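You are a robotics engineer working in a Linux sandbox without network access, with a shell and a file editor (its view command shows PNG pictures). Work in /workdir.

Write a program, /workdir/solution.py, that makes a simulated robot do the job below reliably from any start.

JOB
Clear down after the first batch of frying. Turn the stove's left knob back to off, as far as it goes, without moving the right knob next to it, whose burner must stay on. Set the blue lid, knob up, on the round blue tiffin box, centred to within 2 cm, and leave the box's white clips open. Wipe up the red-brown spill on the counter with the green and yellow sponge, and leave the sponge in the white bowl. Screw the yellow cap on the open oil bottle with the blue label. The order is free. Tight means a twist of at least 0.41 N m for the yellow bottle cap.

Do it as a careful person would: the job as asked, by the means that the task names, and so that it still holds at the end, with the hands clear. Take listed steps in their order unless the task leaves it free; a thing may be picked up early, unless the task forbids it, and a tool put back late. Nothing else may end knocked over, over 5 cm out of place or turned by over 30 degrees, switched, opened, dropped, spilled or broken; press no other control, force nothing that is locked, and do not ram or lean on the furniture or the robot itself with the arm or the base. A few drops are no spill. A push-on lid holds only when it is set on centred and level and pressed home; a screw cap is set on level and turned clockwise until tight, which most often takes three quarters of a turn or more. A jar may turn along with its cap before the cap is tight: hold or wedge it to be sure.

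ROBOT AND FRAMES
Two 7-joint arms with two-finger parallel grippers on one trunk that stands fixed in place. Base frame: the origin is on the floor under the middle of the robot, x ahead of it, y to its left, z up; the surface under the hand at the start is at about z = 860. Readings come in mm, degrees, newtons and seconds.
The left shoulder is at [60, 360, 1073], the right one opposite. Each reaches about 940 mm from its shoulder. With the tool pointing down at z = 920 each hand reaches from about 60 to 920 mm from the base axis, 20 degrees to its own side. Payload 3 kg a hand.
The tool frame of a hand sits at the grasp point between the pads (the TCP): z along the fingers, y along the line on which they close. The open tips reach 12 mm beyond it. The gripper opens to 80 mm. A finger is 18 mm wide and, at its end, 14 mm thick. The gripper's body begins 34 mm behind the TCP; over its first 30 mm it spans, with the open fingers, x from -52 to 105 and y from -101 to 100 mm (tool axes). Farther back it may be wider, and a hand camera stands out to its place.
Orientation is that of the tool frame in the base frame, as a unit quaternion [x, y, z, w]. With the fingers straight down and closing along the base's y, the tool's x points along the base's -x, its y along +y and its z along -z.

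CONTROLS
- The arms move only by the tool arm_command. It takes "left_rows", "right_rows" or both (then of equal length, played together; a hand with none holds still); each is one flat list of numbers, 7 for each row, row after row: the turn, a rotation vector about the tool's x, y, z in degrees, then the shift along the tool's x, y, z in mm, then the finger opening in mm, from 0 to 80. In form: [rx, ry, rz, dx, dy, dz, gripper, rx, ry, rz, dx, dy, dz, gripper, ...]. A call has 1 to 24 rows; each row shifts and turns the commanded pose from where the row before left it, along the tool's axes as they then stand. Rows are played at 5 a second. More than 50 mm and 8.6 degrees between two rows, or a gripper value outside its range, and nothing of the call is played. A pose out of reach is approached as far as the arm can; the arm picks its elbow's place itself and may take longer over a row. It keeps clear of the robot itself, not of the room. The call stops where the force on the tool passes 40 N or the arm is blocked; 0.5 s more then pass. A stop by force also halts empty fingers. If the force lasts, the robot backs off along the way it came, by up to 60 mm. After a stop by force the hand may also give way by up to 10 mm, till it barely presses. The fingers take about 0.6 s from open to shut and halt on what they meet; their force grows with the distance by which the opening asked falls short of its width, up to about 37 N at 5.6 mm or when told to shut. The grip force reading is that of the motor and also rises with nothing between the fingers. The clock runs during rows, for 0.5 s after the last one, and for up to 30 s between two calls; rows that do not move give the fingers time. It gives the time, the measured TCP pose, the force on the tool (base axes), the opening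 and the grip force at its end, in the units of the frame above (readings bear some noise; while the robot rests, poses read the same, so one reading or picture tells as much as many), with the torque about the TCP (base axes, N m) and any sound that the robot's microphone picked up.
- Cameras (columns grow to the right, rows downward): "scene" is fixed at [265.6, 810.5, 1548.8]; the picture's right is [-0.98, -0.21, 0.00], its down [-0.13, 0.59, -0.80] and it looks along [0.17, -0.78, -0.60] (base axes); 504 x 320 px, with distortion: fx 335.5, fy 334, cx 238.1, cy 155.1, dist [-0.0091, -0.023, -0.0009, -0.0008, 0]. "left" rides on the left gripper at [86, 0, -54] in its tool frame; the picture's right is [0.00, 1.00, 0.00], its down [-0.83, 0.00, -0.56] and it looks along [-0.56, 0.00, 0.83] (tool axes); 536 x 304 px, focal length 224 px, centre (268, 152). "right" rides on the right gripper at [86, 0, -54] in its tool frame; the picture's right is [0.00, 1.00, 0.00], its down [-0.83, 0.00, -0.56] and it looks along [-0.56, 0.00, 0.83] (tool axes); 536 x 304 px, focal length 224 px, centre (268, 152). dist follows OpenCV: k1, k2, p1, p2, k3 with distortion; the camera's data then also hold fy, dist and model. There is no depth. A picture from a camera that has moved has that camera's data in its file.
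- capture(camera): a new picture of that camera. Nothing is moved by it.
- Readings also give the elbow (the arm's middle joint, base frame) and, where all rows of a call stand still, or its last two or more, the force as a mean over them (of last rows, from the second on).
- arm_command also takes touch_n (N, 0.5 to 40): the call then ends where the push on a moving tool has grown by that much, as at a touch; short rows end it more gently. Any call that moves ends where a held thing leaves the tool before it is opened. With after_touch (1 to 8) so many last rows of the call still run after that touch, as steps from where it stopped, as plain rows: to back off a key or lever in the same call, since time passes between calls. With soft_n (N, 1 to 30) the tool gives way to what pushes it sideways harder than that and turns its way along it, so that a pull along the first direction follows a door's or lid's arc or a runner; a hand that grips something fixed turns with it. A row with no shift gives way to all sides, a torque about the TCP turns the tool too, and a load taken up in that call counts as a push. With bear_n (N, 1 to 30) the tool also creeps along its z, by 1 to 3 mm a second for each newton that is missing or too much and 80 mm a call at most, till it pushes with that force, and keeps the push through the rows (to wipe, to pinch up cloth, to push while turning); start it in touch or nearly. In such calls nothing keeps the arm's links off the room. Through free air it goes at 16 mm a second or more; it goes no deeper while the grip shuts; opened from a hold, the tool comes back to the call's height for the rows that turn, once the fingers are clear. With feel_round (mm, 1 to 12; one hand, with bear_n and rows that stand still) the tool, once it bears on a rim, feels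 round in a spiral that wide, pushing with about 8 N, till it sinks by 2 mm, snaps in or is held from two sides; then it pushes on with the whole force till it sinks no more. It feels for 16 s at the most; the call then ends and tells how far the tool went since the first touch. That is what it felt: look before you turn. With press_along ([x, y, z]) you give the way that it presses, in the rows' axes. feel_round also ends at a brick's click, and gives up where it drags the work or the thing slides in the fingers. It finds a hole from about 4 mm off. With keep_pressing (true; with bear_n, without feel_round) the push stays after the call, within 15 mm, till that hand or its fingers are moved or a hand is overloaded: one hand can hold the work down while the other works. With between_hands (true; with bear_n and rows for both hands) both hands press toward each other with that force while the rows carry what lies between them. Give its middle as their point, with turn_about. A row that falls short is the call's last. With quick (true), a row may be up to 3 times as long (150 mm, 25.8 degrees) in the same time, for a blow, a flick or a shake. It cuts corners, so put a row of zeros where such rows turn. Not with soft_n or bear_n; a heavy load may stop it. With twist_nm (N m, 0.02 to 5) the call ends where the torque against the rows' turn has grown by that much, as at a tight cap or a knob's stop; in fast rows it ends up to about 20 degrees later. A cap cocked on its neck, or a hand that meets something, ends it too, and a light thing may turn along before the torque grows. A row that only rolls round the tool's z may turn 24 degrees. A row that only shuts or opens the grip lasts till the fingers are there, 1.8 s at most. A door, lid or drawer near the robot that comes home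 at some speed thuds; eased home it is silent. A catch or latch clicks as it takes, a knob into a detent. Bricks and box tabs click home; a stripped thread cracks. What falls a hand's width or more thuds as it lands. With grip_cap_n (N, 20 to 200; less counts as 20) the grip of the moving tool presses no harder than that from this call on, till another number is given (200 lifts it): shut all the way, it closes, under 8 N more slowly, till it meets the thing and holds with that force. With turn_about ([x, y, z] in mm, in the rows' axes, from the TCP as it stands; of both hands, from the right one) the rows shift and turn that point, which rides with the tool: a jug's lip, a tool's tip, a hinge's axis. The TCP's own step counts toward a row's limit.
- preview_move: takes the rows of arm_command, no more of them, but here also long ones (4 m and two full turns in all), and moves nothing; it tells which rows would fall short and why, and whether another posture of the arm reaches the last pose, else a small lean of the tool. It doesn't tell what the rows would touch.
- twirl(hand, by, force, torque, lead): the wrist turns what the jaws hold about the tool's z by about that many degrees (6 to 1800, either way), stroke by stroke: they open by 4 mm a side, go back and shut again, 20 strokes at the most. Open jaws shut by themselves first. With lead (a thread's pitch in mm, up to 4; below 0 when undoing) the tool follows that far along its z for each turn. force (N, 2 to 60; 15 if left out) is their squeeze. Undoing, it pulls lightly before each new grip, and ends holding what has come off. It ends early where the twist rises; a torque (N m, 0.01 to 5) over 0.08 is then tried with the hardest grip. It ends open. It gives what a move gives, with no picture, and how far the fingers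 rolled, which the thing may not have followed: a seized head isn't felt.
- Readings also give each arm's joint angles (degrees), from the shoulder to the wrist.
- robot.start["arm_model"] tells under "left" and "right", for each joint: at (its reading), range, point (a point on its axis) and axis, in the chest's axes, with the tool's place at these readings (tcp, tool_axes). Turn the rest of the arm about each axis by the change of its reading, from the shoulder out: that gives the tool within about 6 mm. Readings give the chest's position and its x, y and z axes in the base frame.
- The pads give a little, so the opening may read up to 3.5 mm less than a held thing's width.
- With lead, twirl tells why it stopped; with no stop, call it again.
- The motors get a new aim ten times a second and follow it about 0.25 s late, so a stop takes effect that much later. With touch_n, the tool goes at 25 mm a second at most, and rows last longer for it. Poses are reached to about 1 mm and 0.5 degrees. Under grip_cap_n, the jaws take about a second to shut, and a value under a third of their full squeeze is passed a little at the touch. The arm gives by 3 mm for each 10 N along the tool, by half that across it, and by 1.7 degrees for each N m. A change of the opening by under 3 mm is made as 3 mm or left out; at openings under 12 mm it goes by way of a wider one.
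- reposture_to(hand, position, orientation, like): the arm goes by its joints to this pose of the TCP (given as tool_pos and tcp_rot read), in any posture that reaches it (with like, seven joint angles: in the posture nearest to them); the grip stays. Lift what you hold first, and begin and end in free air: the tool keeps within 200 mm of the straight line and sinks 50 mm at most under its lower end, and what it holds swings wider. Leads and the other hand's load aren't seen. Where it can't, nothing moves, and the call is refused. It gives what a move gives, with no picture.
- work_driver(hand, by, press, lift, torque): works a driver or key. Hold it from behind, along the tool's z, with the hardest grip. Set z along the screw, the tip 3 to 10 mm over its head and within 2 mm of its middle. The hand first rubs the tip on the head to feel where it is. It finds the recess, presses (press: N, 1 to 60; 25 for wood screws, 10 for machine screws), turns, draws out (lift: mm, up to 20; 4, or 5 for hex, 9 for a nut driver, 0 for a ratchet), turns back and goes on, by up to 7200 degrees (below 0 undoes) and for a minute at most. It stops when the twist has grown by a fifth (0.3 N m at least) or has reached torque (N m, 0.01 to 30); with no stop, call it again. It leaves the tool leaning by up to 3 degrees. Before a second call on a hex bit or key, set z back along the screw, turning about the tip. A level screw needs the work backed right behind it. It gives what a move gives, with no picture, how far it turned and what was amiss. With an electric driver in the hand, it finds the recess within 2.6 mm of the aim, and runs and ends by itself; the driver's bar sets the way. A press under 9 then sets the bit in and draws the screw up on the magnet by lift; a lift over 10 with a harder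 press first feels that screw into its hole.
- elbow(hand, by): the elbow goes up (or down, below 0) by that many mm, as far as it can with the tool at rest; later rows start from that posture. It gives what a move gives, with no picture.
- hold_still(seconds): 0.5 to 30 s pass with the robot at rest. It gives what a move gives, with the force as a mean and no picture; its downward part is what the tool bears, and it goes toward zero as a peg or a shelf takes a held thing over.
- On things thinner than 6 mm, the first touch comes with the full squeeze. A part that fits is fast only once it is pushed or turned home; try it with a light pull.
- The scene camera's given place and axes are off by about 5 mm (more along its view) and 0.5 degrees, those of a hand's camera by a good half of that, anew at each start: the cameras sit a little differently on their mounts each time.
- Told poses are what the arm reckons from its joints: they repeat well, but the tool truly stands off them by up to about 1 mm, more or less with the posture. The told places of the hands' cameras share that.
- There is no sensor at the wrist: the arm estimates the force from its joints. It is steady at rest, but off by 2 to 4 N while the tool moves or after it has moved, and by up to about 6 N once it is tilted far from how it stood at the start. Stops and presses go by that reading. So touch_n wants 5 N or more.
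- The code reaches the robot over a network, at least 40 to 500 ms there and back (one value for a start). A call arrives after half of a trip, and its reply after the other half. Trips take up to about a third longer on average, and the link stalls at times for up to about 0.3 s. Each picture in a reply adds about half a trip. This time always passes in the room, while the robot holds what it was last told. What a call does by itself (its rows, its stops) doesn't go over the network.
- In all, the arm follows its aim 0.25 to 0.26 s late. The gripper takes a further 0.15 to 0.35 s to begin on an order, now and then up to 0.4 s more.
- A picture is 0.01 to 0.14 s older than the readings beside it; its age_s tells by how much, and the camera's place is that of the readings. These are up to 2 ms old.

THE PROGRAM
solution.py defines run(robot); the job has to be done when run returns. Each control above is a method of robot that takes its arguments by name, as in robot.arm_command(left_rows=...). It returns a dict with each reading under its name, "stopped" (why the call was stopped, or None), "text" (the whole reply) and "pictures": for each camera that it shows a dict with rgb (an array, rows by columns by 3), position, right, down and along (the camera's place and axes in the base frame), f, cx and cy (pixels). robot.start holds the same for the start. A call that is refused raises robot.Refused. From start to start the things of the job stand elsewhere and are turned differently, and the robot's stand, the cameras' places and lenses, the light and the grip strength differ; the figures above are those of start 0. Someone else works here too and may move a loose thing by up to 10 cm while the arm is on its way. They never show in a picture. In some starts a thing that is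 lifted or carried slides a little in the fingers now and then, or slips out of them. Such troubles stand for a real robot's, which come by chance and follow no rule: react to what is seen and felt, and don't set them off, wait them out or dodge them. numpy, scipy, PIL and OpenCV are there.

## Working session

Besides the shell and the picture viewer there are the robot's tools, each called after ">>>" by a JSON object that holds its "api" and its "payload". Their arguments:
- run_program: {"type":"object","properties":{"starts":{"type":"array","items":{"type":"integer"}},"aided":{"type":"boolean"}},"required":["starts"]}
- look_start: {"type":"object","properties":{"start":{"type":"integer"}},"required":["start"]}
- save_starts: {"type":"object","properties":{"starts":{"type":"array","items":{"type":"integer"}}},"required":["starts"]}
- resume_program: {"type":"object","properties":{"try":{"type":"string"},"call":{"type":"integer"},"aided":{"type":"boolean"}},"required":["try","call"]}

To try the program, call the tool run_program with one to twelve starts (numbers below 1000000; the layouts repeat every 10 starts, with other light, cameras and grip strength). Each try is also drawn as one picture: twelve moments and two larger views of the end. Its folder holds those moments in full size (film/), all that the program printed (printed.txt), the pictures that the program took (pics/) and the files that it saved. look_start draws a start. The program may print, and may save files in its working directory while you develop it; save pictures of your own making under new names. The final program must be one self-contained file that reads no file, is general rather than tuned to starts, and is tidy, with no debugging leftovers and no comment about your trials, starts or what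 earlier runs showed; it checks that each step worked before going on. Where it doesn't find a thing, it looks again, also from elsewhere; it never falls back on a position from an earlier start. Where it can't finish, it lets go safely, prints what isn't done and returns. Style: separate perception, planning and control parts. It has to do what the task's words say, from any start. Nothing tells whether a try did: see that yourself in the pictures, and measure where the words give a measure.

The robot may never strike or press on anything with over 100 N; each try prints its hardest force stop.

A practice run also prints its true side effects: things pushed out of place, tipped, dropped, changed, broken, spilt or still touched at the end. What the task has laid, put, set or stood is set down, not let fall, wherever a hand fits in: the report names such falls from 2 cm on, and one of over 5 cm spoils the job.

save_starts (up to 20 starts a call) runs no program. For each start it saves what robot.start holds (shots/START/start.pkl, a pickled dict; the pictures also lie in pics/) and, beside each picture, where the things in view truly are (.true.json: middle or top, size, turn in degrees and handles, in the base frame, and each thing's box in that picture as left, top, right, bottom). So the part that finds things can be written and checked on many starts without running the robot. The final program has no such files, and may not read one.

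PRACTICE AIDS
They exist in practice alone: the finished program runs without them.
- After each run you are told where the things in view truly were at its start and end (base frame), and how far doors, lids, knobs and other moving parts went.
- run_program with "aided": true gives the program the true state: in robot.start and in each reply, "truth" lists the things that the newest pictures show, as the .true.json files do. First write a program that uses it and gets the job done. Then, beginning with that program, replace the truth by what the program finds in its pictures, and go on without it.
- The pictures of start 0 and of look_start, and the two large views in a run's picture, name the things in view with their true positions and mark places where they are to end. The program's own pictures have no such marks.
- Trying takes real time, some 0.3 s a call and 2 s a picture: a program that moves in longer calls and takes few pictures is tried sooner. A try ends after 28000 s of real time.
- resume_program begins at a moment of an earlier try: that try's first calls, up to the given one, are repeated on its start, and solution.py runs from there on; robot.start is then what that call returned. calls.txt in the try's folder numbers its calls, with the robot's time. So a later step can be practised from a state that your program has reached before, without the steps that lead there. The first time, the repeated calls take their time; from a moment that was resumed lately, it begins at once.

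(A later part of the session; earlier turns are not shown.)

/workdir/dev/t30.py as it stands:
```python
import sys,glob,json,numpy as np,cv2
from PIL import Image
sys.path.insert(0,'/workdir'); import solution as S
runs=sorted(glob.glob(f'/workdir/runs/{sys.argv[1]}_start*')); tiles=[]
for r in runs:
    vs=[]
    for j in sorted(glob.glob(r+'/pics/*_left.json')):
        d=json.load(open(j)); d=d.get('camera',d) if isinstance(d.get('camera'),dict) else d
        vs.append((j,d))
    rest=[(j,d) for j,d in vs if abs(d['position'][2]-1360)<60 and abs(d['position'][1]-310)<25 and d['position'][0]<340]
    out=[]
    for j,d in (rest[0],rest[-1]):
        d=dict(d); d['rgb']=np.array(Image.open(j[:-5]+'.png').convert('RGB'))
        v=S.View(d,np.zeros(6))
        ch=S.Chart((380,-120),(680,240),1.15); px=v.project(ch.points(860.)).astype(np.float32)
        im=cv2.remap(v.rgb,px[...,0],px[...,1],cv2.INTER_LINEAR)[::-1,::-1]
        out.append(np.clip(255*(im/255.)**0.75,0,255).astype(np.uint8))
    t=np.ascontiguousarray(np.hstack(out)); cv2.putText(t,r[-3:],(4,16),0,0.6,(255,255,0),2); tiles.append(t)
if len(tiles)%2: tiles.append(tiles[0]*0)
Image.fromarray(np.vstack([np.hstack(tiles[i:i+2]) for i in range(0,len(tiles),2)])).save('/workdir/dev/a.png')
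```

```bash
cd /workdir && python dev/t30.py 052 && ls runs/052_start504 runs/052_start504/film && cat solution.py | sed -n 1,420p
```

```text
runs/052_start504:
calls.txt
film
film.png
pics
printed.txt
solution.py

runs/052_start504/film:
00_0s.png
01_26s.png
02_47s.png
03_57s.png
04_88s.png
05_106s.png
06_154s.png
07_185s.png
08_221s.png
09_248s.png
10_340s.png
11_398s.png
"""Clear down after frying: stove knob off, spill wiped, cap screwed on, lid on the tiffin box.

Parts: geometry, perception (pictures -> places), planning (places -> poses that are clear),
control (poses -> robot calls) and the job itself. Units are mm, degrees and newtons.
"""
import contextlib
import copy
import itertools
import re
from collections import namedtuple

import cv2
import numpy as np
from scipy import ndimage
from scipy.optimize import least_squares
from scipy.spatial.distance import cdist
from scipy.spatial.transform import Rotation

# ======================================================================================
# Geometry
# ======================================================================================

X, Y, Z = np.eye(3)
HANDS = ("left", "right")
Pose = namedtuple("Pose", "p R")


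def unit(v):
    v = np.asarray(v, float)
    return v / np.linalg.norm(v)


def turn(axis, degrees):
    return Rotation.from_rotvec(unit(axis) * np.radians(degrees)).as_matrix()


def heading(degrees):
    return np.array([np.cos(np.radians(degrees)), np.sin(np.radians(degrees))])


def bearing(v):
    return float(np.degrees(np.arctan2(v[1], v[0])))


def wrap(degrees, period=360.0):
    return (degrees + period / 2) % period - period / 2


def distance(a, b):
    return float(np.linalg.norm(np.subtract(a, b)))


def angle_between(R, other):
    return float(np.degrees(Rotation.from_matrix(R.T @ other).magnitude()))


def at(xy, z):
    return np.array([xy[0], xy[1], z], float)


def facing(yaw=0.0, pitch=0.0, roll=0.0):
    """Tool axes: fingers down with the camera toward the robot, then rolled about the
    fingers, pitched forward and yawed."""
    return turn(Z, yaw) @ turn(Y, -pitch) @ np.diag([-1.0, 1.0, -1.0]) @ turn(Z, roll)


def shifted(pose, by):
    return Pose(pose.p + by, pose.R)


def backed(pose, by):
    return Pose(pose.p - by * pose.R[:, 2], pose.R)


# ======================================================================================
# The things of the job: their shapes, with heights counted from where they stand
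# ======================================================================================

Thing = namedtuple("Thing", "name p yaw lean", defaults=(np.zeros(2),))  # The lean is a level rotation vector.
Shape = namedtuple("Shape", "colour points fill posts")
Post = namedtuple("Post", "radius height out toward", defaults=(0.0, 0.0))


def rings(*profile):
    """Points on level circles, each given by its radius and height."""
    return np.array([[*(r * heading(a)), h] for r, h in profile for a in range(0, 360, 6)])


def box_points(xs, ys, zs, spacing=14.0):
    """Points on the faces of a box."""
    axes = [np.linspace(a, b, 2 + int((b - a) / spacing)) for a, b in (xs, ys, zs)]
    grid = np.stack(np.meshgrid(*axes, indexing="ij"), -1)
    skin = np.ones(grid.shape[:3], bool)
    skin[1:-1, 1:-1, 1:-1] = False
    return grid[skin]


def slab(length, width, height, corner):
    """Points of a block with rounded upright edges."""
    inner = np.array([length / 2 - corner, width / 2 - corner])
    return np.array([[*(inner * np.sign(heading(a)) + corner * heading(a)), h]
                     for h in (0, height) for a in np.arange(7.5, 360, 15)])


CLIPS = np.array([0, 124, 236])  # The directions in which the box's open clips stand out.
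CLIP_POSTS = [Post(radius, 61, out, clip + aside)
              for clip in CLIPS for radius, out, aside in ((20, 92, 0), (11, 113, -3.5), (11, 113, 3.5))]

# The points span the coloured part, of which at least the share "fill" shows that colour.
# The posts are upright cylinders that together enclose the whole thing.
SHAPES = {
    "box": Shape("blue", rings((68.2, 2), (70.7, 85.3)), 0.05, [Post(70, 86)] + CLIP_POSTS),
    "lid": Shape("blue", rings((61, 10.8)), 0.8, [Post(70, 19), Post(15, 38)]),
    "bottle": Shape("blue", rings((36.4, 7.3), (36.4, 115.6)), 0.7,
                    [Post(36, 135), Post(32, 156), Post(26, 172), Post(17, 207)]),
    "cap": Shape("yellow", rings((16.6, 1), (16.6, 16.4)), 0.75, [Post(17, 17)]),
    "sponge": Shape("sponge", slab(92, 64, 32, 6), 0.75, [Post(37, 32, out) for out in (-22, 0, 22)]),
    "bowl": Shape("white", rings((30, 0), (56, 25), (67, 46), (74.4, 68.2)), 0.88, [Post(75, 68)]),
}


def height_of(name):
    return max(post.height for post in SHAPES[name].posts)


def radius_of(name):
    return max(post.out + post.radius for post in SHAPES[name].posts)


def tipping(thing):
    return Rotation.from_rotvec(at(thing.lean, 0), degrees=True).as_matrix()


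def set_out(points, thing):
    return points @ (tipping(thing) @ turn(Z, thing.yaw)).T + thing.p


def posts_of(thing):
    """The place, radius and top of each post."""
    return [(thing.p[:2] + post.out * heading(thing.yaw + post.toward), post.radius, thing.p[2] + post.height)
            for post in SHAPES[thing.name].posts]


def hulls(thing):
    """Convex sets of points that together enclose the thing."""
    if thing.name == "sponge":
        return [set_out(box_points((-46, 46), (-32, 32), (0, 32)), thing)]
    return [set_out(rings((radius, 0), (radius, height))[::2] + at(out * heading(toward), 0), thing)
            for radius, height, out, toward in SHAPES[thing.name].posts]


def bulk(thing):
    return np.vstack(hulls(thing))


# ======================================================================================
# Perception: one picture
# ======================================================================================

def colour_mask(rgb, colour):
    hue, saturation, value = cv2.split(cv2.cvtColor(rgb.astype(np.float32) / 255, cv2.COLOR_RGB2HSV))
    chroma = saturation * value
    dark = np.percentile(value, 25)

    def hued(low, high, least_saturation, least_chroma):
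        return (wrap(hue - (low + high) / 2) ** 2 < ((high - low) / 2) ** 2) \
            & (saturation > least_saturation) & (chroma > least_chroma)

    if colour == "blue":
        return hued(190, 232, 0.52, 0.10) | hued(190, 232, 0.3, 0.2)
    if colour == "yellow":
        return hued(34, 62, 0.4, 0.11) | hued(34, 62, 0.22, 0.2)
    if colour == "sponge":
        return hued(34, 66, 0.35, 0.10) | hued(104, 170, 0.25, 0.045)
    if colour == "brown":
        return hued(6, 26, 0.33, 0.09)
    if colour == "white":
        return (saturation < 0.24) & (value > min(2.4 * dark, 0.42))
    bare = (value < 2.4 * dark) & ((saturation < 0.3) | hued(200, 240, 0, 0) & (saturation < 0.52))
    # Glare fades into the dark counter without an edge.
    smooth, count = ndimage.label(ndimage.gaussian_gradient_magnitude(np.log(value + 0.1), 1.2) < 0.045)
    mostly_bare = np.r_[False, ndimage.mean(bare, smooth, range(1, count + 1)) > 0.6]
    return bare | mostly_bare[smooth] & (saturation < 0.3)


def remounted(camera, mount):
    """The camera's true pose: the told one, shifted and turned (degrees) in its own axes."""
    return Pose(camera.p + camera.R @ mount[:3], camera.R @ Rotation.from_rotvec(mount[3:], degrees=True).as_matrix())


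def sample(image, pixels):
    return ndimage.map_coordinates(image, [pixels[..., 1], pixels[..., 0]], order=1, cval=0.0)


class View:
    """A picture with its camera. The covers are convex sets of points that hide what lies behind them."""

    def __init__(self, picture, mount, covers=()):
        self.rgb = np.asarray(picture["rgb"], np.uint8)
        self.focal = np.array([picture["f"], picture.get("fy", picture["f"])])
        self.middle = np.array([picture["cx"], picture["cy"]]) - 0.5
        if picture.get("dist") is not None:
            lens = np.vstack([np.c_[np.diag(self.focal), self.middle], Z])
            self.rgb = cv2.undistort(self.rgb, lens, np.array(picture["dist"]))
        axes = np.column_stack([picture[k] for k in ("right", "down", "along")])
        self.told = Pose(np.array(picture["position"], float), Rotation.from_matrix(axes).as_matrix())
        self.camera = remounted(self.told, mount)
        self.masks = {}
        hidden = np.zeros(self.rgb.shape[:2], bool)
        for cover in covers:
            hidden |= self.silhouette(cover)
        self.open = ndimage.binary_erosion(~hidden, iterations=3).astype(np.float32)

    def project(self, points, camera=None):
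        camera = camera or self.camera
        local = (points - camera.p) @ camera.R
        return self.middle + self.focal * local[..., :2] / np.maximum(local[..., 2:], 5.0)

    def on_level(self, pixel, z):
        """The point of that height that the pixel shows; None if its ray does not go down to it."""
        ray = self.camera.R @ np.r_[(pixel - self.middle) / self.focal, 1.0]
        return self.camera.p + ray * (z - self.camera.p[2]) / ray[2] if ray[2] < -0.15 else None

    def silhouette(self, points):
        image = np.zeros(self.rgb.shape[:2], np.uint8)
        hull = cv2.convexHull(np.clip(self.project(points), -4000, 4000).round().astype(np.int32))
        return cv2.fillConvexPoly(image, hull, 1) > 0

    def mask(self, colour):
        """How much each pixel is of that colour, from 0 to 1."""
        if colour not in self.masks:
            mask = colour_mask(cv2.GaussianBlur(self.rgb, (0, 0), 0.6), colour).astype(np.float32)
            mask = cv2.morphologyEx(mask, cv2.MORPH_CLOSE, np.ones((3, 3)))
            self.masks[colour] = cv2.GaussianBlur(mask, (0, 0), 0.7)
        return self.masks[colour]

    def read(self, image, points):
        """The image's values where the points show, and whether they do show."""
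        pixels = self.project(points)
        return sample(image, pixels), sample(self.open, pixels) > 0.99


# ======================================================================================
# Perception: things, found by laying their outlines on the edges of their colours
# ======================================================================================

Edges = namedtuple("Edges", "points pixels normals shown")
Sighting = namedtuple("Sighting", "thing support view edges")
Calibration = namedtuple("Calibration", "mount counter misfit")
OUTLINE_POINTS = 96
MOUNT_SPREAD = np.array([1.0, 1.0, 2.5, 0.12, 0.12, 0.12])


def outline(view, thing):
    """Points of the thing, in its own axes, evenly spread round the edge of its coloured part."""
    points = SHAPES[thing.name].points
    if thing.name == "bottle":
        toward = view.camera.p[:2] - thing.p[:2]
        radius, (low, high) = points[0, 0], points[[0, -1], 2]
        half = np.degrees(np.arccos(min(1.0, radius / np.linalg.norm(toward))))
        arc = bearing(toward) - thing.yaw + np.linspace(-half, half, 25)
        loop = np.array([[*(radius * heading(a)), h] for h, way in ((low, arc), (high, arc[::-1])) for a in way])
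    else:
        loop = points[cv2.convexHull(view.project(set_out(points, thing)).astype(np.float32), returnPoints=False)[:, 0]]
    if cv2.contourArea(view.project(set_out(loop, thing)).astype(np.float32), oriented=True) < 0:
        loop = loop[::-1]
    loop = np.vstack([loop, loop[:1]])
    length = np.r_[0, np.cumsum(np.linalg.norm(np.diff(view.project(set_out(loop, thing)), axis=0), axis=1))]
    steps = np.linspace(0, length[-1], OUTLINE_POINTS, endpoint=False)
    return np.column_stack([np.interp(steps, length, column) for column in loop.T])


def nearest_edges(view, thing, reach):
    """For each point of the outline that shows, the nearest place within reach where the colour ends."""
    points = outline(view, thing)
    pixels = view.project(set_out(points, thing))
    along = np.roll(pixels, -1, 0) - np.roll(pixels, 1, 0)
    normals = np.c_[along[:, 1], -along[:, 0]] / (np.linalg.norm(along, axis=1)[:, None] + 1e-9)
    offsets = np.arange(-np.ceil(reach), np.ceil(reach) + 1)
    probes = pixels[:, None] + offsets[:, None] * normals[:, None]
    level, shows = sample(view.mask(SHAPES[thing.name].colour), probes) - 0.5, sample(view.open, probes) > 0.99
    ends = (level[:, :-1] > 0) & (level[:, 1:] <= 0) & shows[:, :-1] & shows[:, 1:]
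    where = np.where(ends, offsets[:-1] + level[:, :-1] / np.maximum(level[:, :-1] - level[:, 1:], 1e-6), np.inf)
    where = where[np.arange(len(where)), np.abs(where).argmin(1)]
    found = np.isfinite(where)
    return Edges(points[found], pixels[found] + where[found, None] * normals[found], normals[found],
                 int((found | shows[:, len(offsets) // 2]).sum()))


def misses(view, thing, edges, camera=None):
    """How far, in pixels, each edge lies outside the thing's outline."""
    return ((edges.pixels - view.project(set_out(edges.points, thing), camera)) * edges.normals).sum(1)


def apparent_radius(view, thing):
    return np.sqrt(cv2.contourArea(view.project(set_out(outline(view, thing), thing)).astype(np.float32)) / np.pi)


def filling(view, thing):
    """How well the thing's colour fills its outline; it is over 1 for a thing that shows as it should."""
    inside = np.zeros(view.open.shape, np.uint8)
    cv2.fillPoly(inside, [view.project(set_out(outline(view, thing), thing)).round().astype(np.int32)], 1)
    shape, inside = SHAPES[thing.name], inside * view.open
    return (view.mask(shape.colour) * inside).sum() / (shape.fill * (inside.sum() + 1))


def fit(view, thing, any_height=False, least_shown=0.45):
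    """Moves a guess until its outline lies on the edges in the picture; None if it does not fit.
    A guess that leans may do so at any height and slant."""
    leans = thing.lean.any()
    free = np.eye(6)[[True, True, any_height or leans, thing.name == "sponge", leans, leans]]

    def moved(step):
        change = step[1:] @ free
        return Thing(thing.name, thing.p + change[:3], thing.yaw + change[3], thing.lean + change[4:])

    def cost(step):
        bleed = 0.9 + 0.9 * np.tanh(step[0])
        return np.r_[misses(view, moved(step), edges) - bleed, 2 * step[0], 0.02 * step[1:]]

    size = apparent_radius(view, thing)
    if not 3 < size < 400:
        return None
    for share in (0.5, 0.3, 0.15, 0.06):
        reach = max(3.5, share * size)
        edges = nearest_edges(view, thing, reach)
        if len(edges.points) < 16:
            return None
        solved = least_squares(cost, np.zeros(1 + len(free)), loss="cauchy", f_scale=reach / 3, ftol=1e-4)
        thing = moved(solved.x)
    close = (np.abs(solved.fun[:len(edges.points)]) < 1.0 + 0.03 * size).sum()
    if edges.shown < least_shown * OUTLINE_POINTS or close < 0.65 * edges.shown or filling(view, thing) < 1:
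        return None
    return Sighting(thing, close / OUTLINE_POINTS, view, edges)


def patches(view, colour):
    """The middle and radius of each patch of that colour, and of each round swelling in one."""
    mask = (view.mask(colour) * view.open > 0.5).astype(np.uint8)
    for left, top, width, height, area in cv2.connectedComponentsWithStats(mask)[2][1:]:
        if area > 30:
            yield np.array([left + width / 2, top + height / 2]), max(width, height) / 2
    depth = cv2.distanceTransform(mask, cv2.DIST_L2, 5)
    labels, count = ndimage.label((depth == ndimage.maximum_filter(depth, 25)) & (depth > 6))
    for row, column in ndimage.maximum_position(depth, labels, range(1, count + 1)):
        yield np.array([column, row], float), depth[row, column]


def guesses(view, name, z):
    """Where a thing standing at that height might be."""
    shape, places = SHAPES[name], []
    for pixel, radius in patches(view, shape.colour):
        middle = view.on_level(pixel, z + shape.points[:, 2].mean())
        if middle is None or any(distance(middle, place) < 8 for place in places):
            continue
        guess = Thing(name, at(middle, z), 0.0)
        if 0.5 < radius / (apparent_radius(view, guess) + 1e-6) < 2.6:
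            places.append(middle)
            yield from (guess._replace(yaw=yaw) for yaw in ((0, 45, 90, 135) if name == "sponge" else (0,)))


def is_credible(view, thing):
    """The cap stands on the bare counter, unlike a cup of spice; the bowl is evenly bright, unlike a steel dish."""
    if thing.name == "cap":
        bare, shows = view.read(view.mask("bare"), set_out(rings((radius_of("cap") + 22, 0)), thing))
        return bare[shows].sum() > 0.68 * shows.sum()
    if thing.name == "bowl":
        inside = view.silhouette(set_out(SHAPES["bowl"].points * (0.9, 0.9, 1), thing)) & (view.open > 0.5)
        dim, bright = np.percentile(view.rgb.max(-1)[inside], (15, 85)) if inside.any() else (0, 1)
        return dim > 0.62 * bright
    return True


def find(views, name, z, expected=None, **options):
    """The sightings of a thing that stands at height z. One that is expected is sought near its place only."""
    sightings = []
    for view in views:
        for guess in itertools.chain(guesses(view, name, z), [expected] if expected else []):
            if not expected or distance(guess.p[:2], expected.p[:2]) < 220:
                sightings.append(fit(view, guess, **options))
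    return [seen for seen in sightings
            if seen and (expected or seen.support > 0.55) and is_credible(seen.view, seen.thing)]


def best_of(sightings):
    return max(sightings, key=lambda sighting: sighting.support, default=None)


def is_alike(thing, other):
    """Whether two estimates of a thing agree, but for small errors."""
    return distance(thing.p, other.p) < 12 and distance(thing.lean, other.lean) < 8 \
        and (thing.name != "sponge" or abs(wrap(thing.yaw - other.yaw, 180)) < 10)


def find_leaning_lid(views, box):
    """The lid where it has come to rest aslant on or against the box; None unless several views agree on that."""
    fits = [fit(view, guess._replace(lean=slant * heading(bearing(guess.p - box.p) + 90)))
            for view in views for guess in guesses(view, "lid", box.p[2] + 50) for slant in (-25, 20, 45, 70)
            if distance(guess.p, box.p) < 250]
    fits = list(filter(None, fits))
    groups = [{seen.view: seen for seen in fits if is_alike(seen.thing, first.thing)}.values() for first in fits]
    best = max(groups, key=lambda group: sum(seen.support ** 2 for seen in group), default=[])
    if len(best) < 2:
        return None
    p, lean = (np.median([getattr(seen.thing, field) for seen in best], axis=0) for field in ("p", "lean"))
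    return Thing("lid", p, 0.0, lean) if np.linalg.norm(lean) > 6 else None


def clip_bearing(views, box):
    """How the box is turned, told by its white clips."""
    clip = np.array([[out, across, 48] for out in (92, 100, 108, 116) for across in (-12, -6, 0, 6, 12)])
    points = np.array([set_out(clip, box._replace(yaw=yaw)) for yaw in range(360)])
    whiteness = np.zeros(360)
    for view in views:
        beside = view.mask("white") * view.open * ~view.silhouette(set_out(SHAPES["box"].points, box))
        white = view.read(beside, points)[0].mean(1)
        whiteness += white - np.maximum(np.roll(white, 20), np.roll(white, -20)).clip(0, white)
    return float(ndimage.gaussian_filter1d(sum(np.roll(whiteness, -turned) for turned in CLIPS), 1.0, mode="wrap").argmax())
```

View /workdir/dev/a.png

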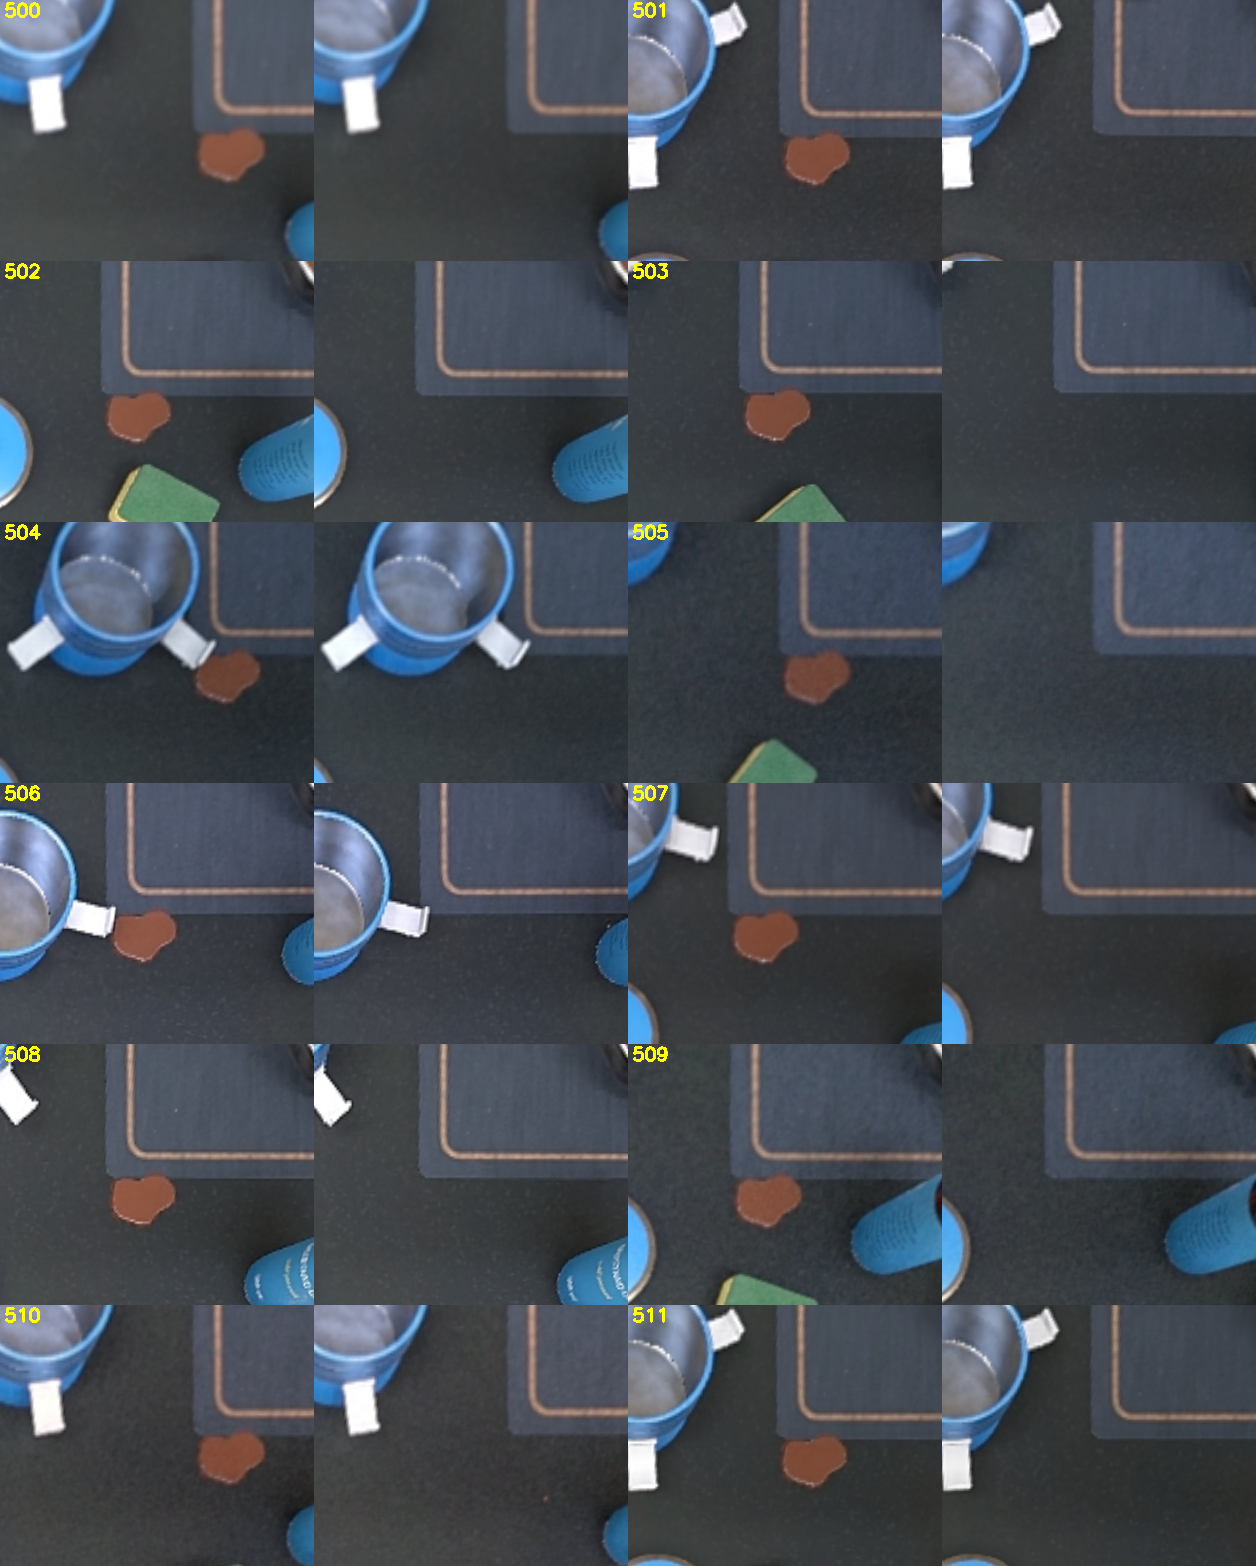

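View /workdir/runs/052_start504/film.png

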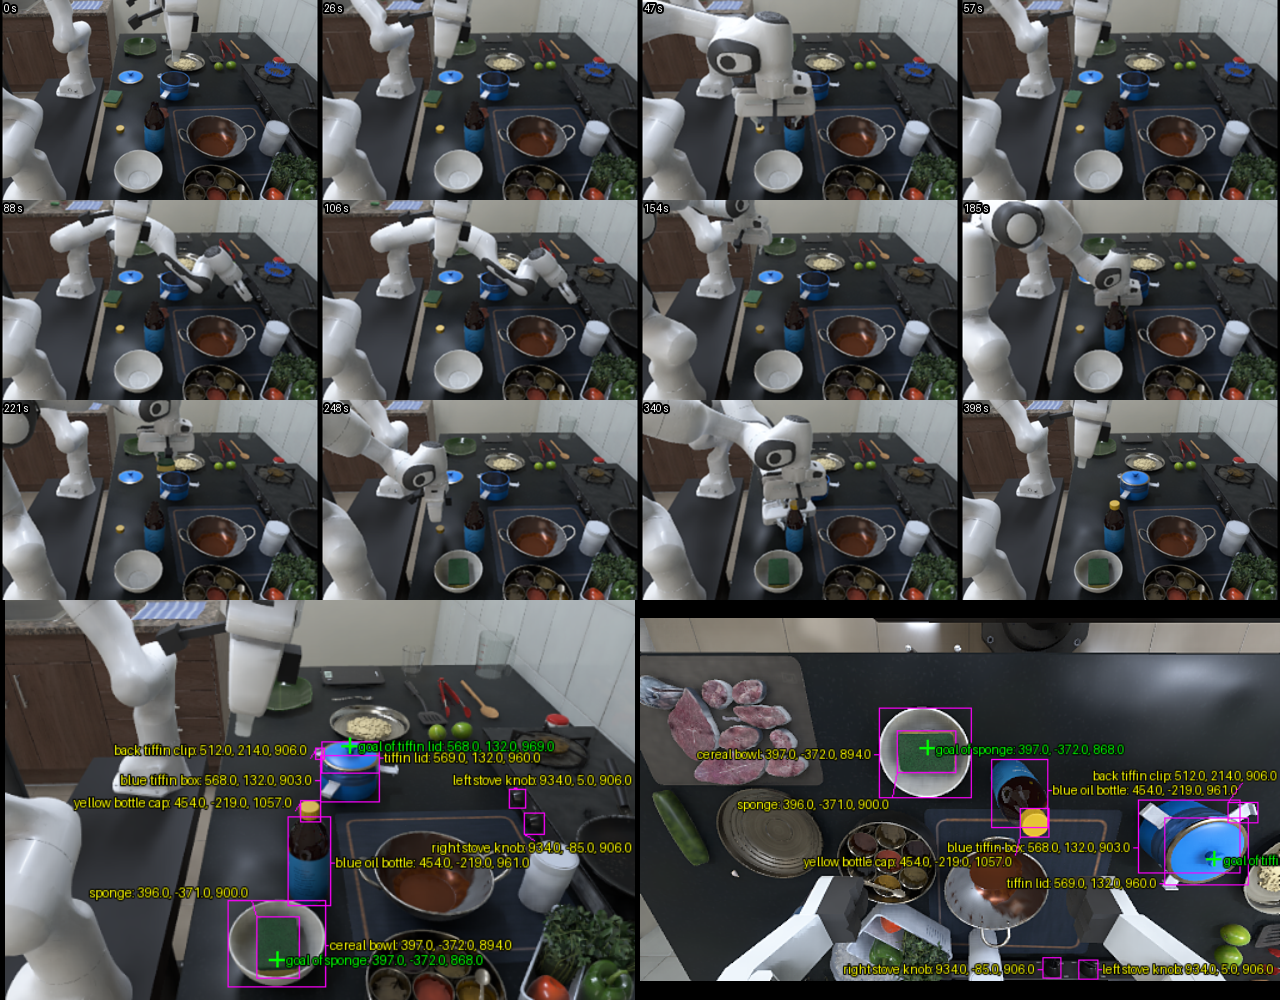

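```bash
cd /workdir && sed -n 420,900p solution.py
```

```text
def fit_mount(sightings, counter):
    """A camera's error on its mount, and the counter's height, from sightings of one thing from several sides."""
    first = sightings[0].thing

    def residuals(v):
        thing = first._replace(p=first.p + v[6:9])
        return [misses(s.view, thing, s.edges, remounted(s.view.told, v[:6])) - v[9] for s in sightings]

    def cost(v):
        return np.concatenate([*residuals(v), v[:6] / MOUNT_SPREAD, [(first.p[2] + v[8] - counter) / 2, v[9]]])

    v = least_squares(cost, np.zeros(10), loss="soft_l1", f_scale=2.0).x
    return Calibration(v[:6], first.p[2] + v[8], max(np.median(np.abs(r)) for r in residuals(v)))


def calibrate(sightings, counter):
    """Like fit_mount, but one sighting may be left out. None if they do not agree, as when the thing was moved."""
    if len(sightings) < 4:
        return None
    best = fit_mount(sightings, counter)
    if best.misfit > 0.55 and len(sightings) > 5:
        best = min((fit_mount(some, counter) for some in itertools.combinations(sightings, len(sightings) - 1)),
                   key=lambda calibration: calibration.misfit)
    return best if best.misfit < 1.2 else None


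# ======================================================================================
# Perception: the counter, seen as level maps
# ======================================================================================

class Chart:
    """A level grid of cells over a part of the counter."""

    def __init__(self, low, high, cell):
        self.low, self.cell = np.array(low, float), cell
        self.xy = np.stack(np.meshgrid(*[np.arange(a, b, cell) for a, b in zip(low, high)], indexing="ij"), -1)

    def points(self, z):
        return np.dstack([self.xy, np.full(self.xy.shape[:2], z)])

    def near(self, xy, radius):
        return np.linalg.norm(self.xy - xy[:2], axis=-1) < radius

    def lookup(self, values, xy):
        return ndimage.map_coordinates(values, ((np.atleast_2d(xy)[:, :2] - self.low) / self.cell).T,
                                       order=1, mode="nearest")

    def room(self, taken):
        """Each cell's distance to the nearest taken cell."""
        return ndimage.distance_transform_edt(~taken) * self.cell if taken.any() else np.full(taken.shape, 1e3)


WORKSPACE = Chart((120, -650), (1000, 700), 3.0)
REACH = 920.0


def behind(view, things, points):
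    """Which of the points lie in line with one of the things."""
    hidden = np.zeros(view.open.shape, bool)
    for hull in itertools.chain(*map(hulls, things)):
        hidden |= view.silhouette(hull)
    return view.read(ndimage.binary_dilation(hidden, iterations=3) * 1.0, points)[0] > 0


def votes(views, colour, z, things=()):
    """For each cell at that height: how many views show it in that colour, and how many show it at all."""
    agree, show = np.zeros((2, *WORKSPACE.xy.shape[:2]))
    for view in views:
        level, shows = view.read(view.mask(colour), WORKSPACE.points(z))
        shows &= ~behind(view, things, WORKSPACE.points(z))
        agree += shows & (level > 0.5)
        show += shows
    return agree, show


def other_things(views, z, things, least_area=0.0):
    """The cells at that height that no view sees through to the bare counter, the things of the job apart."""
    bare, show = votes(views, "bare", z, things)
    taken = ndimage.binary_opening(ndimage.binary_closing((bare == 0) & (show > 0), iterations=2), iterations=2)
    labels = ndimage.label(taken)[0]
    return taken & (np.bincount(labels.ravel())[labels] * WORKSPACE.cell ** 2 > least_area)


def front_edge(views, counter):
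    """How far ahead the bare counter begins."""
    bare, show = votes(views, "bare", counter)
    is_counter = bare.sum(1) > 0.7 * show.sum(1)
    return WORKSPACE.xy[np.argmax(ndimage.binary_opening(is_counter, iterations=3)), 0, 0]


def find_spill(views, counter, things):
    """The middle of the red-brown patch that lies flat on the bare counter, within reach; None if none shows."""
    brown, show = votes(views, "brown", counter, things)
    bare = votes(views, "bare", counter, things)[0]
    flat = (brown == show) & (show > 0) & WORKSPACE.near(np.zeros(2), REACH)
    labels, count = ndimage.label(ndimage.binary_opening(flat, iterations=3))
    best, best_score = None, 0.0
    for label in range(1, count + 1):
        patch = labels == label
        away = WORKSPACE.room(patch)
        border = (away > 9) & (away < 24) & (show > 0)
        score = bare[border].sum() / (show[border].sum() + 1)
        if 700 < patch.sum() * WORKSPACE.cell ** 2 < 20000 and score > max(best_score, 0.78):
            best, best_score = WORKSPACE.xy[patch].mean(0), score
    return best


def find_stains(views, centre, counter, things):
    """The places round the centre that are redder than the counter; None if the views show too little of it."""
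    chart = Chart(centre - 125, centre + 125, 1.5)
    points = chart.points(counter)
    red, shown, stained = np.zeros((3, *points.shape[:2]), bool)
    for view in views:
        rgb = cv2.GaussianBlur(view.rgb.astype(np.float32), (0, 0), 0.9)
        redness, shows = view.read((rgb[..., 0] - rgb[..., 1]) / (rgb[..., 1] + 15), points)
        shows &= chart.near(centre, 123) & ~behind(view, things, points)
        if shows.sum() > 1000:
            red |= shows & (redness > np.median(redness[shows]) + 0.17)
            shown |= shows
    labels, count = ndimage.label(red, np.ones((3, 3)))
    for label in range(1, count + 1):
        patch = labels == label
        # Patterns and other things run on out of the region; a stain ends inside it.
        if patch.sum() > 3 and not (patch & ~chart.near(centre, 115)).any():
            stained |= patch
    return chart.xy[stained] if shown[chart.near(centre, 60)].mean() > 0.7 else None


def lies_in_bowl(view, bowl):
    """Whether a view from above shows the sponge, and shows it within the bowl's rim."""
    sponge = view.mask("sponge") * view.open
    rim, round_rim = (view.silhouette(set_out(rings((radius, height_of("bowl"))), bowl)) for radius in (75, 100))
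    return sponge[rim].mean() > 0.12 and sponge[round_rim & ~rim].sum() < 0.1 * sponge[rim].sum()


# ======================================================================================
# Perception: the stove's knobs, which sit on an upright panel that faces the robot
# ======================================================================================

KNOB_SPACING = 90.0
BAR_STANDOFF = 25.0
BAR_AT_OFF = 120.0
# The white lettering and dots round a knob: to the right, up, width and height.
KNOB_MARKS = [(-30.5, 16.5, 11, 4.5), (-30.5, -16.5, 12, 4.5), (26.5, -19, 11, 4),
              (-20, 11.5, 2.5, 2.5), (-20, -11.5, 2.5, 2.5), (15, -18, 2.5, 2.5)]
PANEL_LEFT, PANEL_RIGHT, PANEL_HALF_HEIGHT = -48.0, 132.0, 23.0


def panel_pattern(cell):
    """How the panel looks round its two knobs."""
    fine = 0.25
    right, up = np.meshgrid(np.arange(PANEL_LEFT, PANEL_RIGHT, fine),
                            np.arange(PANEL_HALF_HEIGHT, -PANEL_HALF_HEIGHT, -fine))
    pattern = np.zeros(right.shape, np.float32)
    for knob in (0, KNOB_SPACING):
        pattern[np.hypot(right - knob, up) < 20] = -0.35
        for r, u, width, height in KNOB_MARKS:
            pattern[(np.abs(right - knob - r) < width / 2) & (np.abs(up - u) < height / 2)] = 1.0
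    return cv2.GaussianBlur(pattern, (0, 0), cell / fine * 0.8)[::int(cell / fine), ::int(cell / fine)]


def log_brightness(view):
    return np.log(view.rgb.astype(np.float32).mean(-1) + 12)


def match_panel(views, low, high, cell, depth_step):
    """The place within a box for the left knob's foot at which the views best show the panel, and how well."""
    pattern = panel_pattern(cell)
    y, z = np.meshgrid(np.arange(high[1] - PANEL_LEFT, low[1] - PANEL_RIGHT, -cell),
                       np.arange(high[2] + PANEL_HALF_HEIGHT, low[2] - PANEL_HALF_HEIGHT, -cell))
    images = [log_brightness(view) for view in views]
    best = (-1.0, None)
    for x in np.arange(low[0], high[0], depth_step):
        score = 0.0
        for view, image in zip(views, images):
            level, shows = view.read(image, np.dstack([np.full(y.shape, x), y, z]))
            whole = cv2.matchTemplate(shows.astype(np.float32), np.ones_like(pattern), cv2.TM_CCORR) > 0.97 * pattern.size
            score = score + whole * cv2.matchTemplate(level.astype(np.float32), pattern, cv2.TM_CCOEFF_NORMED)
        row, column = np.unravel_index(np.argmax(score), score.shape)
        if score[row, column] / len(views) > best[0]:
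            best = (score[row, column] / len(views), np.array([x, high[1] - column * cell, high[2] - row * cell]))
    return best


def find_left_knob(views, counter, expected=None):
    """Where the left knob's axis meets the panel; None if the views do not show both knobs."""
    if expected is None:
        expected = match_panel(views, (650, -400, counter + 20), (1100, 500, counter + 110), 2.0, 5.0)[1]
    score, knob = match_panel(views, expected - (12, 8, 8), expected + (12, 8, 8), 0.5, 1.0)
    return knob if score > 0.45 else None


def bar_angle(view, knob):
    """How far the knob's bar is turned clockwise from upright."""
    angles = np.arange(-45, 135, 1.5)
    along, across = np.meshgrid(np.arange(-13, 13.1, 1.0), np.arange(-6, 6.1, 0.5))
    image, strength = log_brightness(view), []
    for angle in angles:
        points = np.dstack([np.full(along.shape, -BAR_STANDOFF), across, along]) @ turn(X, angle).T + knob
        strength.append((np.diff(np.median(view.read(image, points)[0], axis=1)) ** 2).sum())
    return float(angles[np.argmax(ndimage.gaussian_filter1d(strength, 1.5, mode="wrap"))])


# ======================================================================================
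# Planning: the robot's body and what it has to keep clear of
# ======================================================================================

def specks(points):
    """The points as balls (x, y, z, radius) of no size."""
    return np.c_[points, np.zeros(len(points))]


LEFT_HAND = np.vstack([
    specks(box_points((-20, 20), (-101, 101), (-100, -34))),
    specks(box_points((-52, -30), (-20, 20), (-84, -44))),
    [[92, 0, -66, 20], [65, 0, -78, 9], [45, 0, -88, 9]],
    [[0, 68, -126, 25], [0, -95, -113, 13], [0, -68, -118, 12]],
    [[32 * np.cos(a), 32 * np.sin(a), -116, 13] for a in np.arange(0, 6.2, 0.52)],
    [[0, 0, -z, 46] for z in (150, 175, 200, 225, 250)],
])


def finger_balls(gap):
    one = [[x, gap / 2 + y, z, 7] for x in (-3, 3) for y, z in ((7, 5), (8, -6), (14, -17), (19, -28))]
    return np.vstack([one, np.multiply(one, [1, -1, 1, 1])])


def finger_hulls(gap):
    one = np.array([[x, gap / 2 + y, z] for x in (-10, 10) for y, z in ((0, 13), (15, 13), (5, -34), (30, -34))])
    return [one, one * [1, -1, 1]]


def placed(balls, pose):
    return np.c_[balls[:, :3] @ pose.R.T + pose.p, balls[:, 3]]


class ArmModel:
    """Forward and inverse kinematics of one arm, and its shape as a set of balls."""

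    def __init__(self, start, hand):
        model = start["arm_model"][hand]
        chest_axes = np.array(start["chest axes"])
        self.rest = np.array(model["at"])
        self.limits = np.array(model["range"])
        self.points = np.array(model["point"]) @ chest_axes + start["chest position"]
        self.axes = np.array([unit(a) for a in np.array(model["axis"]) @ chest_axes])
        self.tool = Pose(np.array(model["tcp"]) @ chest_axes + start["chest position"],
                         Rotation.from_matrix((np.array(model["tool_axes"]) @ chest_axes).T).as_matrix())
        self.shoulder = self.points[0]
        self.side = np.sign(self.shoulder[1])  # The arms are mirror images; the left one's side is 1.
        self.hand = LEFT_HAND * (1, self.side, 1, 1)

    def forward(self, q):
        steps = Rotation.from_rotvec(self.axes * np.radians(q - self.rest)[:, None]).as_matrix()
        R, t = np.eye(3), np.zeros(3)
        points, axes = np.empty((7, 3)), np.empty((7, 3))
        for i, step in enumerate(steps):
            points[i], axes[i] = R @ self.points[i] + t, R @ self.axes[i]
            t = t + R @ (self.points[i] - step @ self.points[i])
            R = R @ step
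        return Pose(R @ self.tool.p + t, R @ self.tool.R), points, axes

    def follow(self, pose, q):
        """Joint angles for a pose, reached from q with the third joint kept; None if there are none."""
        q = np.array(q, float)
        low, high = self.limits[:, 0] + 5, self.limits[:, 1] - 5
        low[3] = 38.0
        last = np.inf
        for i in range(40):
            now, points, axes = self.forward(q)
            miss = np.r_[(pose.p - now.p) / 300, Rotation.from_matrix(pose.R @ now.R.T).as_rotvec()]
            size = np.abs(miss).max()
            if size < 1e-3:
                return q
            if i > 8 and size > 0.98 * last:
                break
            last = size
            J = np.vstack([np.cross(axes, now.p - points).T / 300, axes.T])
            J[:, 2] = 0
            step = J.T @ np.linalg.solve(J @ J.T + 1e-4 * np.eye(6), miss)
            q = np.clip(q + np.degrees(step) * min(1, 0.5 / np.abs(step).max()), low, high)
        return None

    def posture(self, pose, swivel=0.0):
        """Joint angles for a pose with the elbow up; None if it is out of reach that way."""
        reach = pose.p - 200 * pose.R[:, 2] - self.shoulder
        q = np.array([-self.side * bearing(reach), 10.0, swivel, 110.0, 0.0, 70.0, 0.0])
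        for _ in range(2):
            now = self.forward(q)[0]
            tip = Rotation.align_vectors([pose.R[:, 2]], [now.R[:, 2]])[0].as_matrix()
            roll = bearing((pose.R.T @ tip @ now.R)[:, 0])
            spin = np.sign(self.forward(q)[2][6] @ now.R[:, 2])
            middle = self.limits[6].mean()
            q[6] = middle + wrap(q[6] - spin * roll - middle)
            found = self.follow(pose, q)
            if found is not None:
                return found
            q[[1, 3, 5]] = 40.0, 70.0, 50.0
        return None

    def links(self, q):
        """The balls of the upper arm, forearm and wrist."""
        pose, points, axes = self.forward(q)
        elbow, wrist, outward = points[3], points[5], self.side * axes[5]
        back = axes[4] * np.sign(axes[4] @ (elbow - wrist))
        balls = [[*(points[1] + t * (points[2] - points[1])), 68] for t in (0.3, 0.55, 0.8)]
        balls += [[*(elbow + t * axes[3]), 62] for t in (-50, 0, 50)]
        balls += [[*(wrist + b * back - s * outward), r] for b, s, r in (
            (330, 0, 62), (280, 0, 60), (230, 0, 60), (185, 45, 54), (140, 75, 38), (100, 85, 38), (55, 90, 42),
            (0, 78, 56), (0, 35, 52), (0, -12, 54))]
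        balls.append([*((wrist + pose.p - 207 * pose.R[:, 2]) / 2), 48])
        return np.array(balls)

    def trace(self, poses, swivel):
        """Joint angles for each of several poses that follow one another; None if one is out of reach."""
        joints = [self.posture(poses[0], swivel)]
        for pose in poses[1:]:
            if joints[-1] is not None:
                joints.append(self.follow(pose, joints[-1]))
        return None if joints[-1] is None else joints


def post_clearance(balls, xy, radius, top):
    """Least distance between a set of balls, or each of several sets, and an upright cylinder."""
    out = np.sqrt((balls[..., 0] - xy[0]) ** 2 + (balls[..., 1] - xy[1]) ** 2) - radius
    up = balls[..., 2] - top
    gap = np.where((out > 0) & (up > 0), np.sqrt(out ** 2 + up ** 2), np.maximum(out, up))
    return (gap - balls[..., 3]).min(-1)


# ======================================================================================
# Planning: poses for each part of the job
# ======================================================================================

Plan = namedtuple("Plan", "poses joints merit")
Load = namedtuple("Load", "name offset points")
Grip = namedtuple("Grip", "height out wide shut force gaps leans")

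CRUISE = 265.0            # Height of the TCP over the counter at which a hand clears everything.
HOVER, NEAR = 80.0, 32.0  # How far before a grasp the last two looks are taken.
BACK_OUT = 60.0           # How far a hand draws back from what it has set down.
LEAST_CLEARANCE, FAIR_MERIT, AMPLE_CLEARANCE = 5.0, 9.0, 28.0
SWIVELS = (0, -15, 15, -30, 30, -50, 50)  # Of the elbow, from the top.
CLUTTER_HEIGHT, CLUTTER_FRINGE = 100.0, 45.0
LID_SEAT, CAP_SEAT, NECK_TOP, SPONGE_SEAT = 81.0, 193.0, 202.5, 19.0
# Where a thing is held (up and out from its foot), the openings asked before and in the grasp, the greatest force,
# the openings that tell of a hold, and how the hand may lean from upright.
GRIPS = {"lid": Grip(32.0, 0.0, 60.0, 0.0, 200.0, (22, 50), (0, 10, -10, 20, -20, 28, -28)),
         "cap": Grip(14.5, 0.0, 56.0, 0.0, 25.0, (27, 50), (0, 12, -12, 25, -25, 38, -38)),
         "sponge": Grip(24.0, 0.0, 80.0, 32.0, 25.0, (25, 50), (0, 12, -12, 25, -25, 38, -38)),
         "box": Grip(78.0, 69.0, 40.0, 0.0, 200.0, (-1, 15), (0, 10, -10, 20, -20)),
         "bottle": Grip(103.0, 0.0, 80.0, 0.0, 200.0, (50, 76), (85,))}
SPONGE_SOLE = np.array([50.0, 26.0])  # Half the length and width of the sponge while the fingers pinch its waist.
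SPONGE_BALLS = np.array([[x, y, -16, 16] for x in np.linspace(-37, 37, 7) for y in (-16, 0, 16)])
LAPS = np.array([size * np.clip(1.3 * heading(a), -1, 1) for size in (10, 20, 20) for a in range(0, 360, 45)] + [(0, 0)])


class Scene:
    """What is known of the room."""

    def __init__(self, counter):
        self.counter = counter
        self.things = {}
        self.done_with = set()
        self.homes = {}
        self.ground = np.empty((0, 2))
        self.spill, self.rubbed = None, False
        self.knob = None
        self.tried = []
        self.bare_room = self.clutter_room = WORKSPACE.room(np.zeros(WORKSPACE.xy.shape[:2], bool))

    def note(self, thing):
        self.things[thing.name] = thing
        self.ground = np.vstack([self.ground, bulk(thing)[::5, :2]])

    def put_away(self, name):
        self.things.pop(name, None)
        self.done_with.add(name)

    def misgivings(self, pose):
        """How much a grasp is like those that were tried at that place before, and so did not work."""
        return sum(max(15 - angle_between(pose.R, old.R) / 4, 0) for old in self.tried if distance(pose.p, old.p) < 20)

    def levels(self, name):
        """The heights at which a thing may stand."""
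        return [self.counter] + [self.counter + LID_SEAT] * (name == "lid")

    def allows(self, thing):
        """The lid is either on the box or beside it; the box's own blue wall can pass for a lid inside it."""
        if thing.name != "lid" or thing.lean.any() or "box" not in self.things:
            return True
        return (distance(thing.p[:2], self.things["box"].p[:2]) < 90) == (thing.p[2] > self.counter + LID_SEAT / 2)


def held_as(thing, pose):
    return Load(thing.name, (thing.p - pose.p) @ pose.R, (bulk(thing) - pose.p) @ pose.R)


def slid(load, by):
    """The load after it has slid up between the fingers."""
    return Load(load.name, load.offset - by * Z, load.points - by * Z)


def load_pose(load, p, R):
    """The pose of the hand that brings the foot of its load to p."""
    return Pose(p - R @ load.offset, R)


def merit_of(*plans):
    return max((plan.merit for plan in plans if plan), default=-np.inf)


def margin_of(plans, least):
    """How far the best of the plans is from the least merit that will do (0) toward the greatest (1)."""
    return (merit_of(*plans) - least) / (AMPLE_CLEARANCE - least)


def nearest(arms, p):
    return min(arms, key=lambda arm: distance(arm.model.shoulder, p))


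def yawed(R, steps=10):
    return [turn(Z, yaw) @ R for yaw in range(0, 360, steps)]


def thickest(stains):
    """A sample of the stains round the place where they lie thickest."""
    stains = stains[::1 + len(stains) // 150]
    near = cdist(stains, stains) < 55
    return stains[near[near.sum(1).argmax()]]


def dabbing(stains, spots, R):
    """Some of the spots for the sponge, such that each stain gets well under it. Also gives the share of the stains
    that stick out from under the first dab, and the share that all of them miss."""
    inside = (SPONGE_SOLE - np.abs((stains - spots[:, None]) @ R[:2, :2])).min(-1)
    soaked, left, dabs = np.clip(inside / 22, 0, 1), np.ones(len(stains)), []
    while not dabs or len(dabs) < 6 and (soaked * left).max() > 0.25:
        best = (soaked @ left ** 2).argmax()
        dabs.append(best)
        left = left * (1 - soaked[best])
    return spots[dabs], (inside[dabs[0]] < 4).mean(), left.mean()


def rubbing(middle, spots, R):
    """The spots that come nearest to the laps round the middle."""
    return spots[cdist(middle + LAPS @ R[:2, :2].T, spots).argmin(1)]


def knob_pose(knob, R, gap, ahead, right, up):
    """The pose that brings the front edge of the right fingertip to that place, counted from the bar's front."""
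    return Pose(knob + (ahead - BAR_STANDOFF, -right, up) - R @ (-9, -7 - gap / 2, 12), R)


class Planner:
    def __init__(self, scene):
        self.scene = scene

    def overhead(self, pose, extra=0.0):
        return Pose(at(pose.p, max(pose.p[2], self.scene.counter + CRUISE + extra)), pose.R)

    def clearance(self, balls, ignore=()):
        """Least distance between a set of balls, or each of several sets, and the things of the job."""
        return np.min([np.full(balls.shape[:-2], np.inf)]
                      + [post_clearance(balls, *post) for thing in self.scene.things.values()
                         if thing.name not in ignore for post in posts_of(thing)], axis=0)

    def clutter_clearance(self, balls):
        """Like clearance, for other things, of which neither the edge nor the height is known well."""
        beside = WORKSPACE.lookup(self.scene.clutter_room, balls) - CLUTTER_FRINGE
        return float((np.maximum(beside, balls[:, 2] - self.scene.counter - CLUTTER_HEIGHT) - balls[:, 3]).min())

    def merit(self, body, fingers, ignore, other_arm=None):
        everything = np.vstack([body, fingers])
        clear = min(self.clearance(everything, ignore), 2 * ((body[:, 2] - body[:, 3]).min() - self.scene.counter))
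        if other_arm is not None:
            clear = min(clear, (cdist(body[:, :3], other_arm[:, :3]) - body[:, 3:] - other_arm[:, 3]).min())
        if clear < LEAST_CLEARANCE:
            return -np.inf
        return min(clear, AMPLE_CLEARANCE) + 0.3 * min(self.clutter_clearance(everything) - 10, 0)
```

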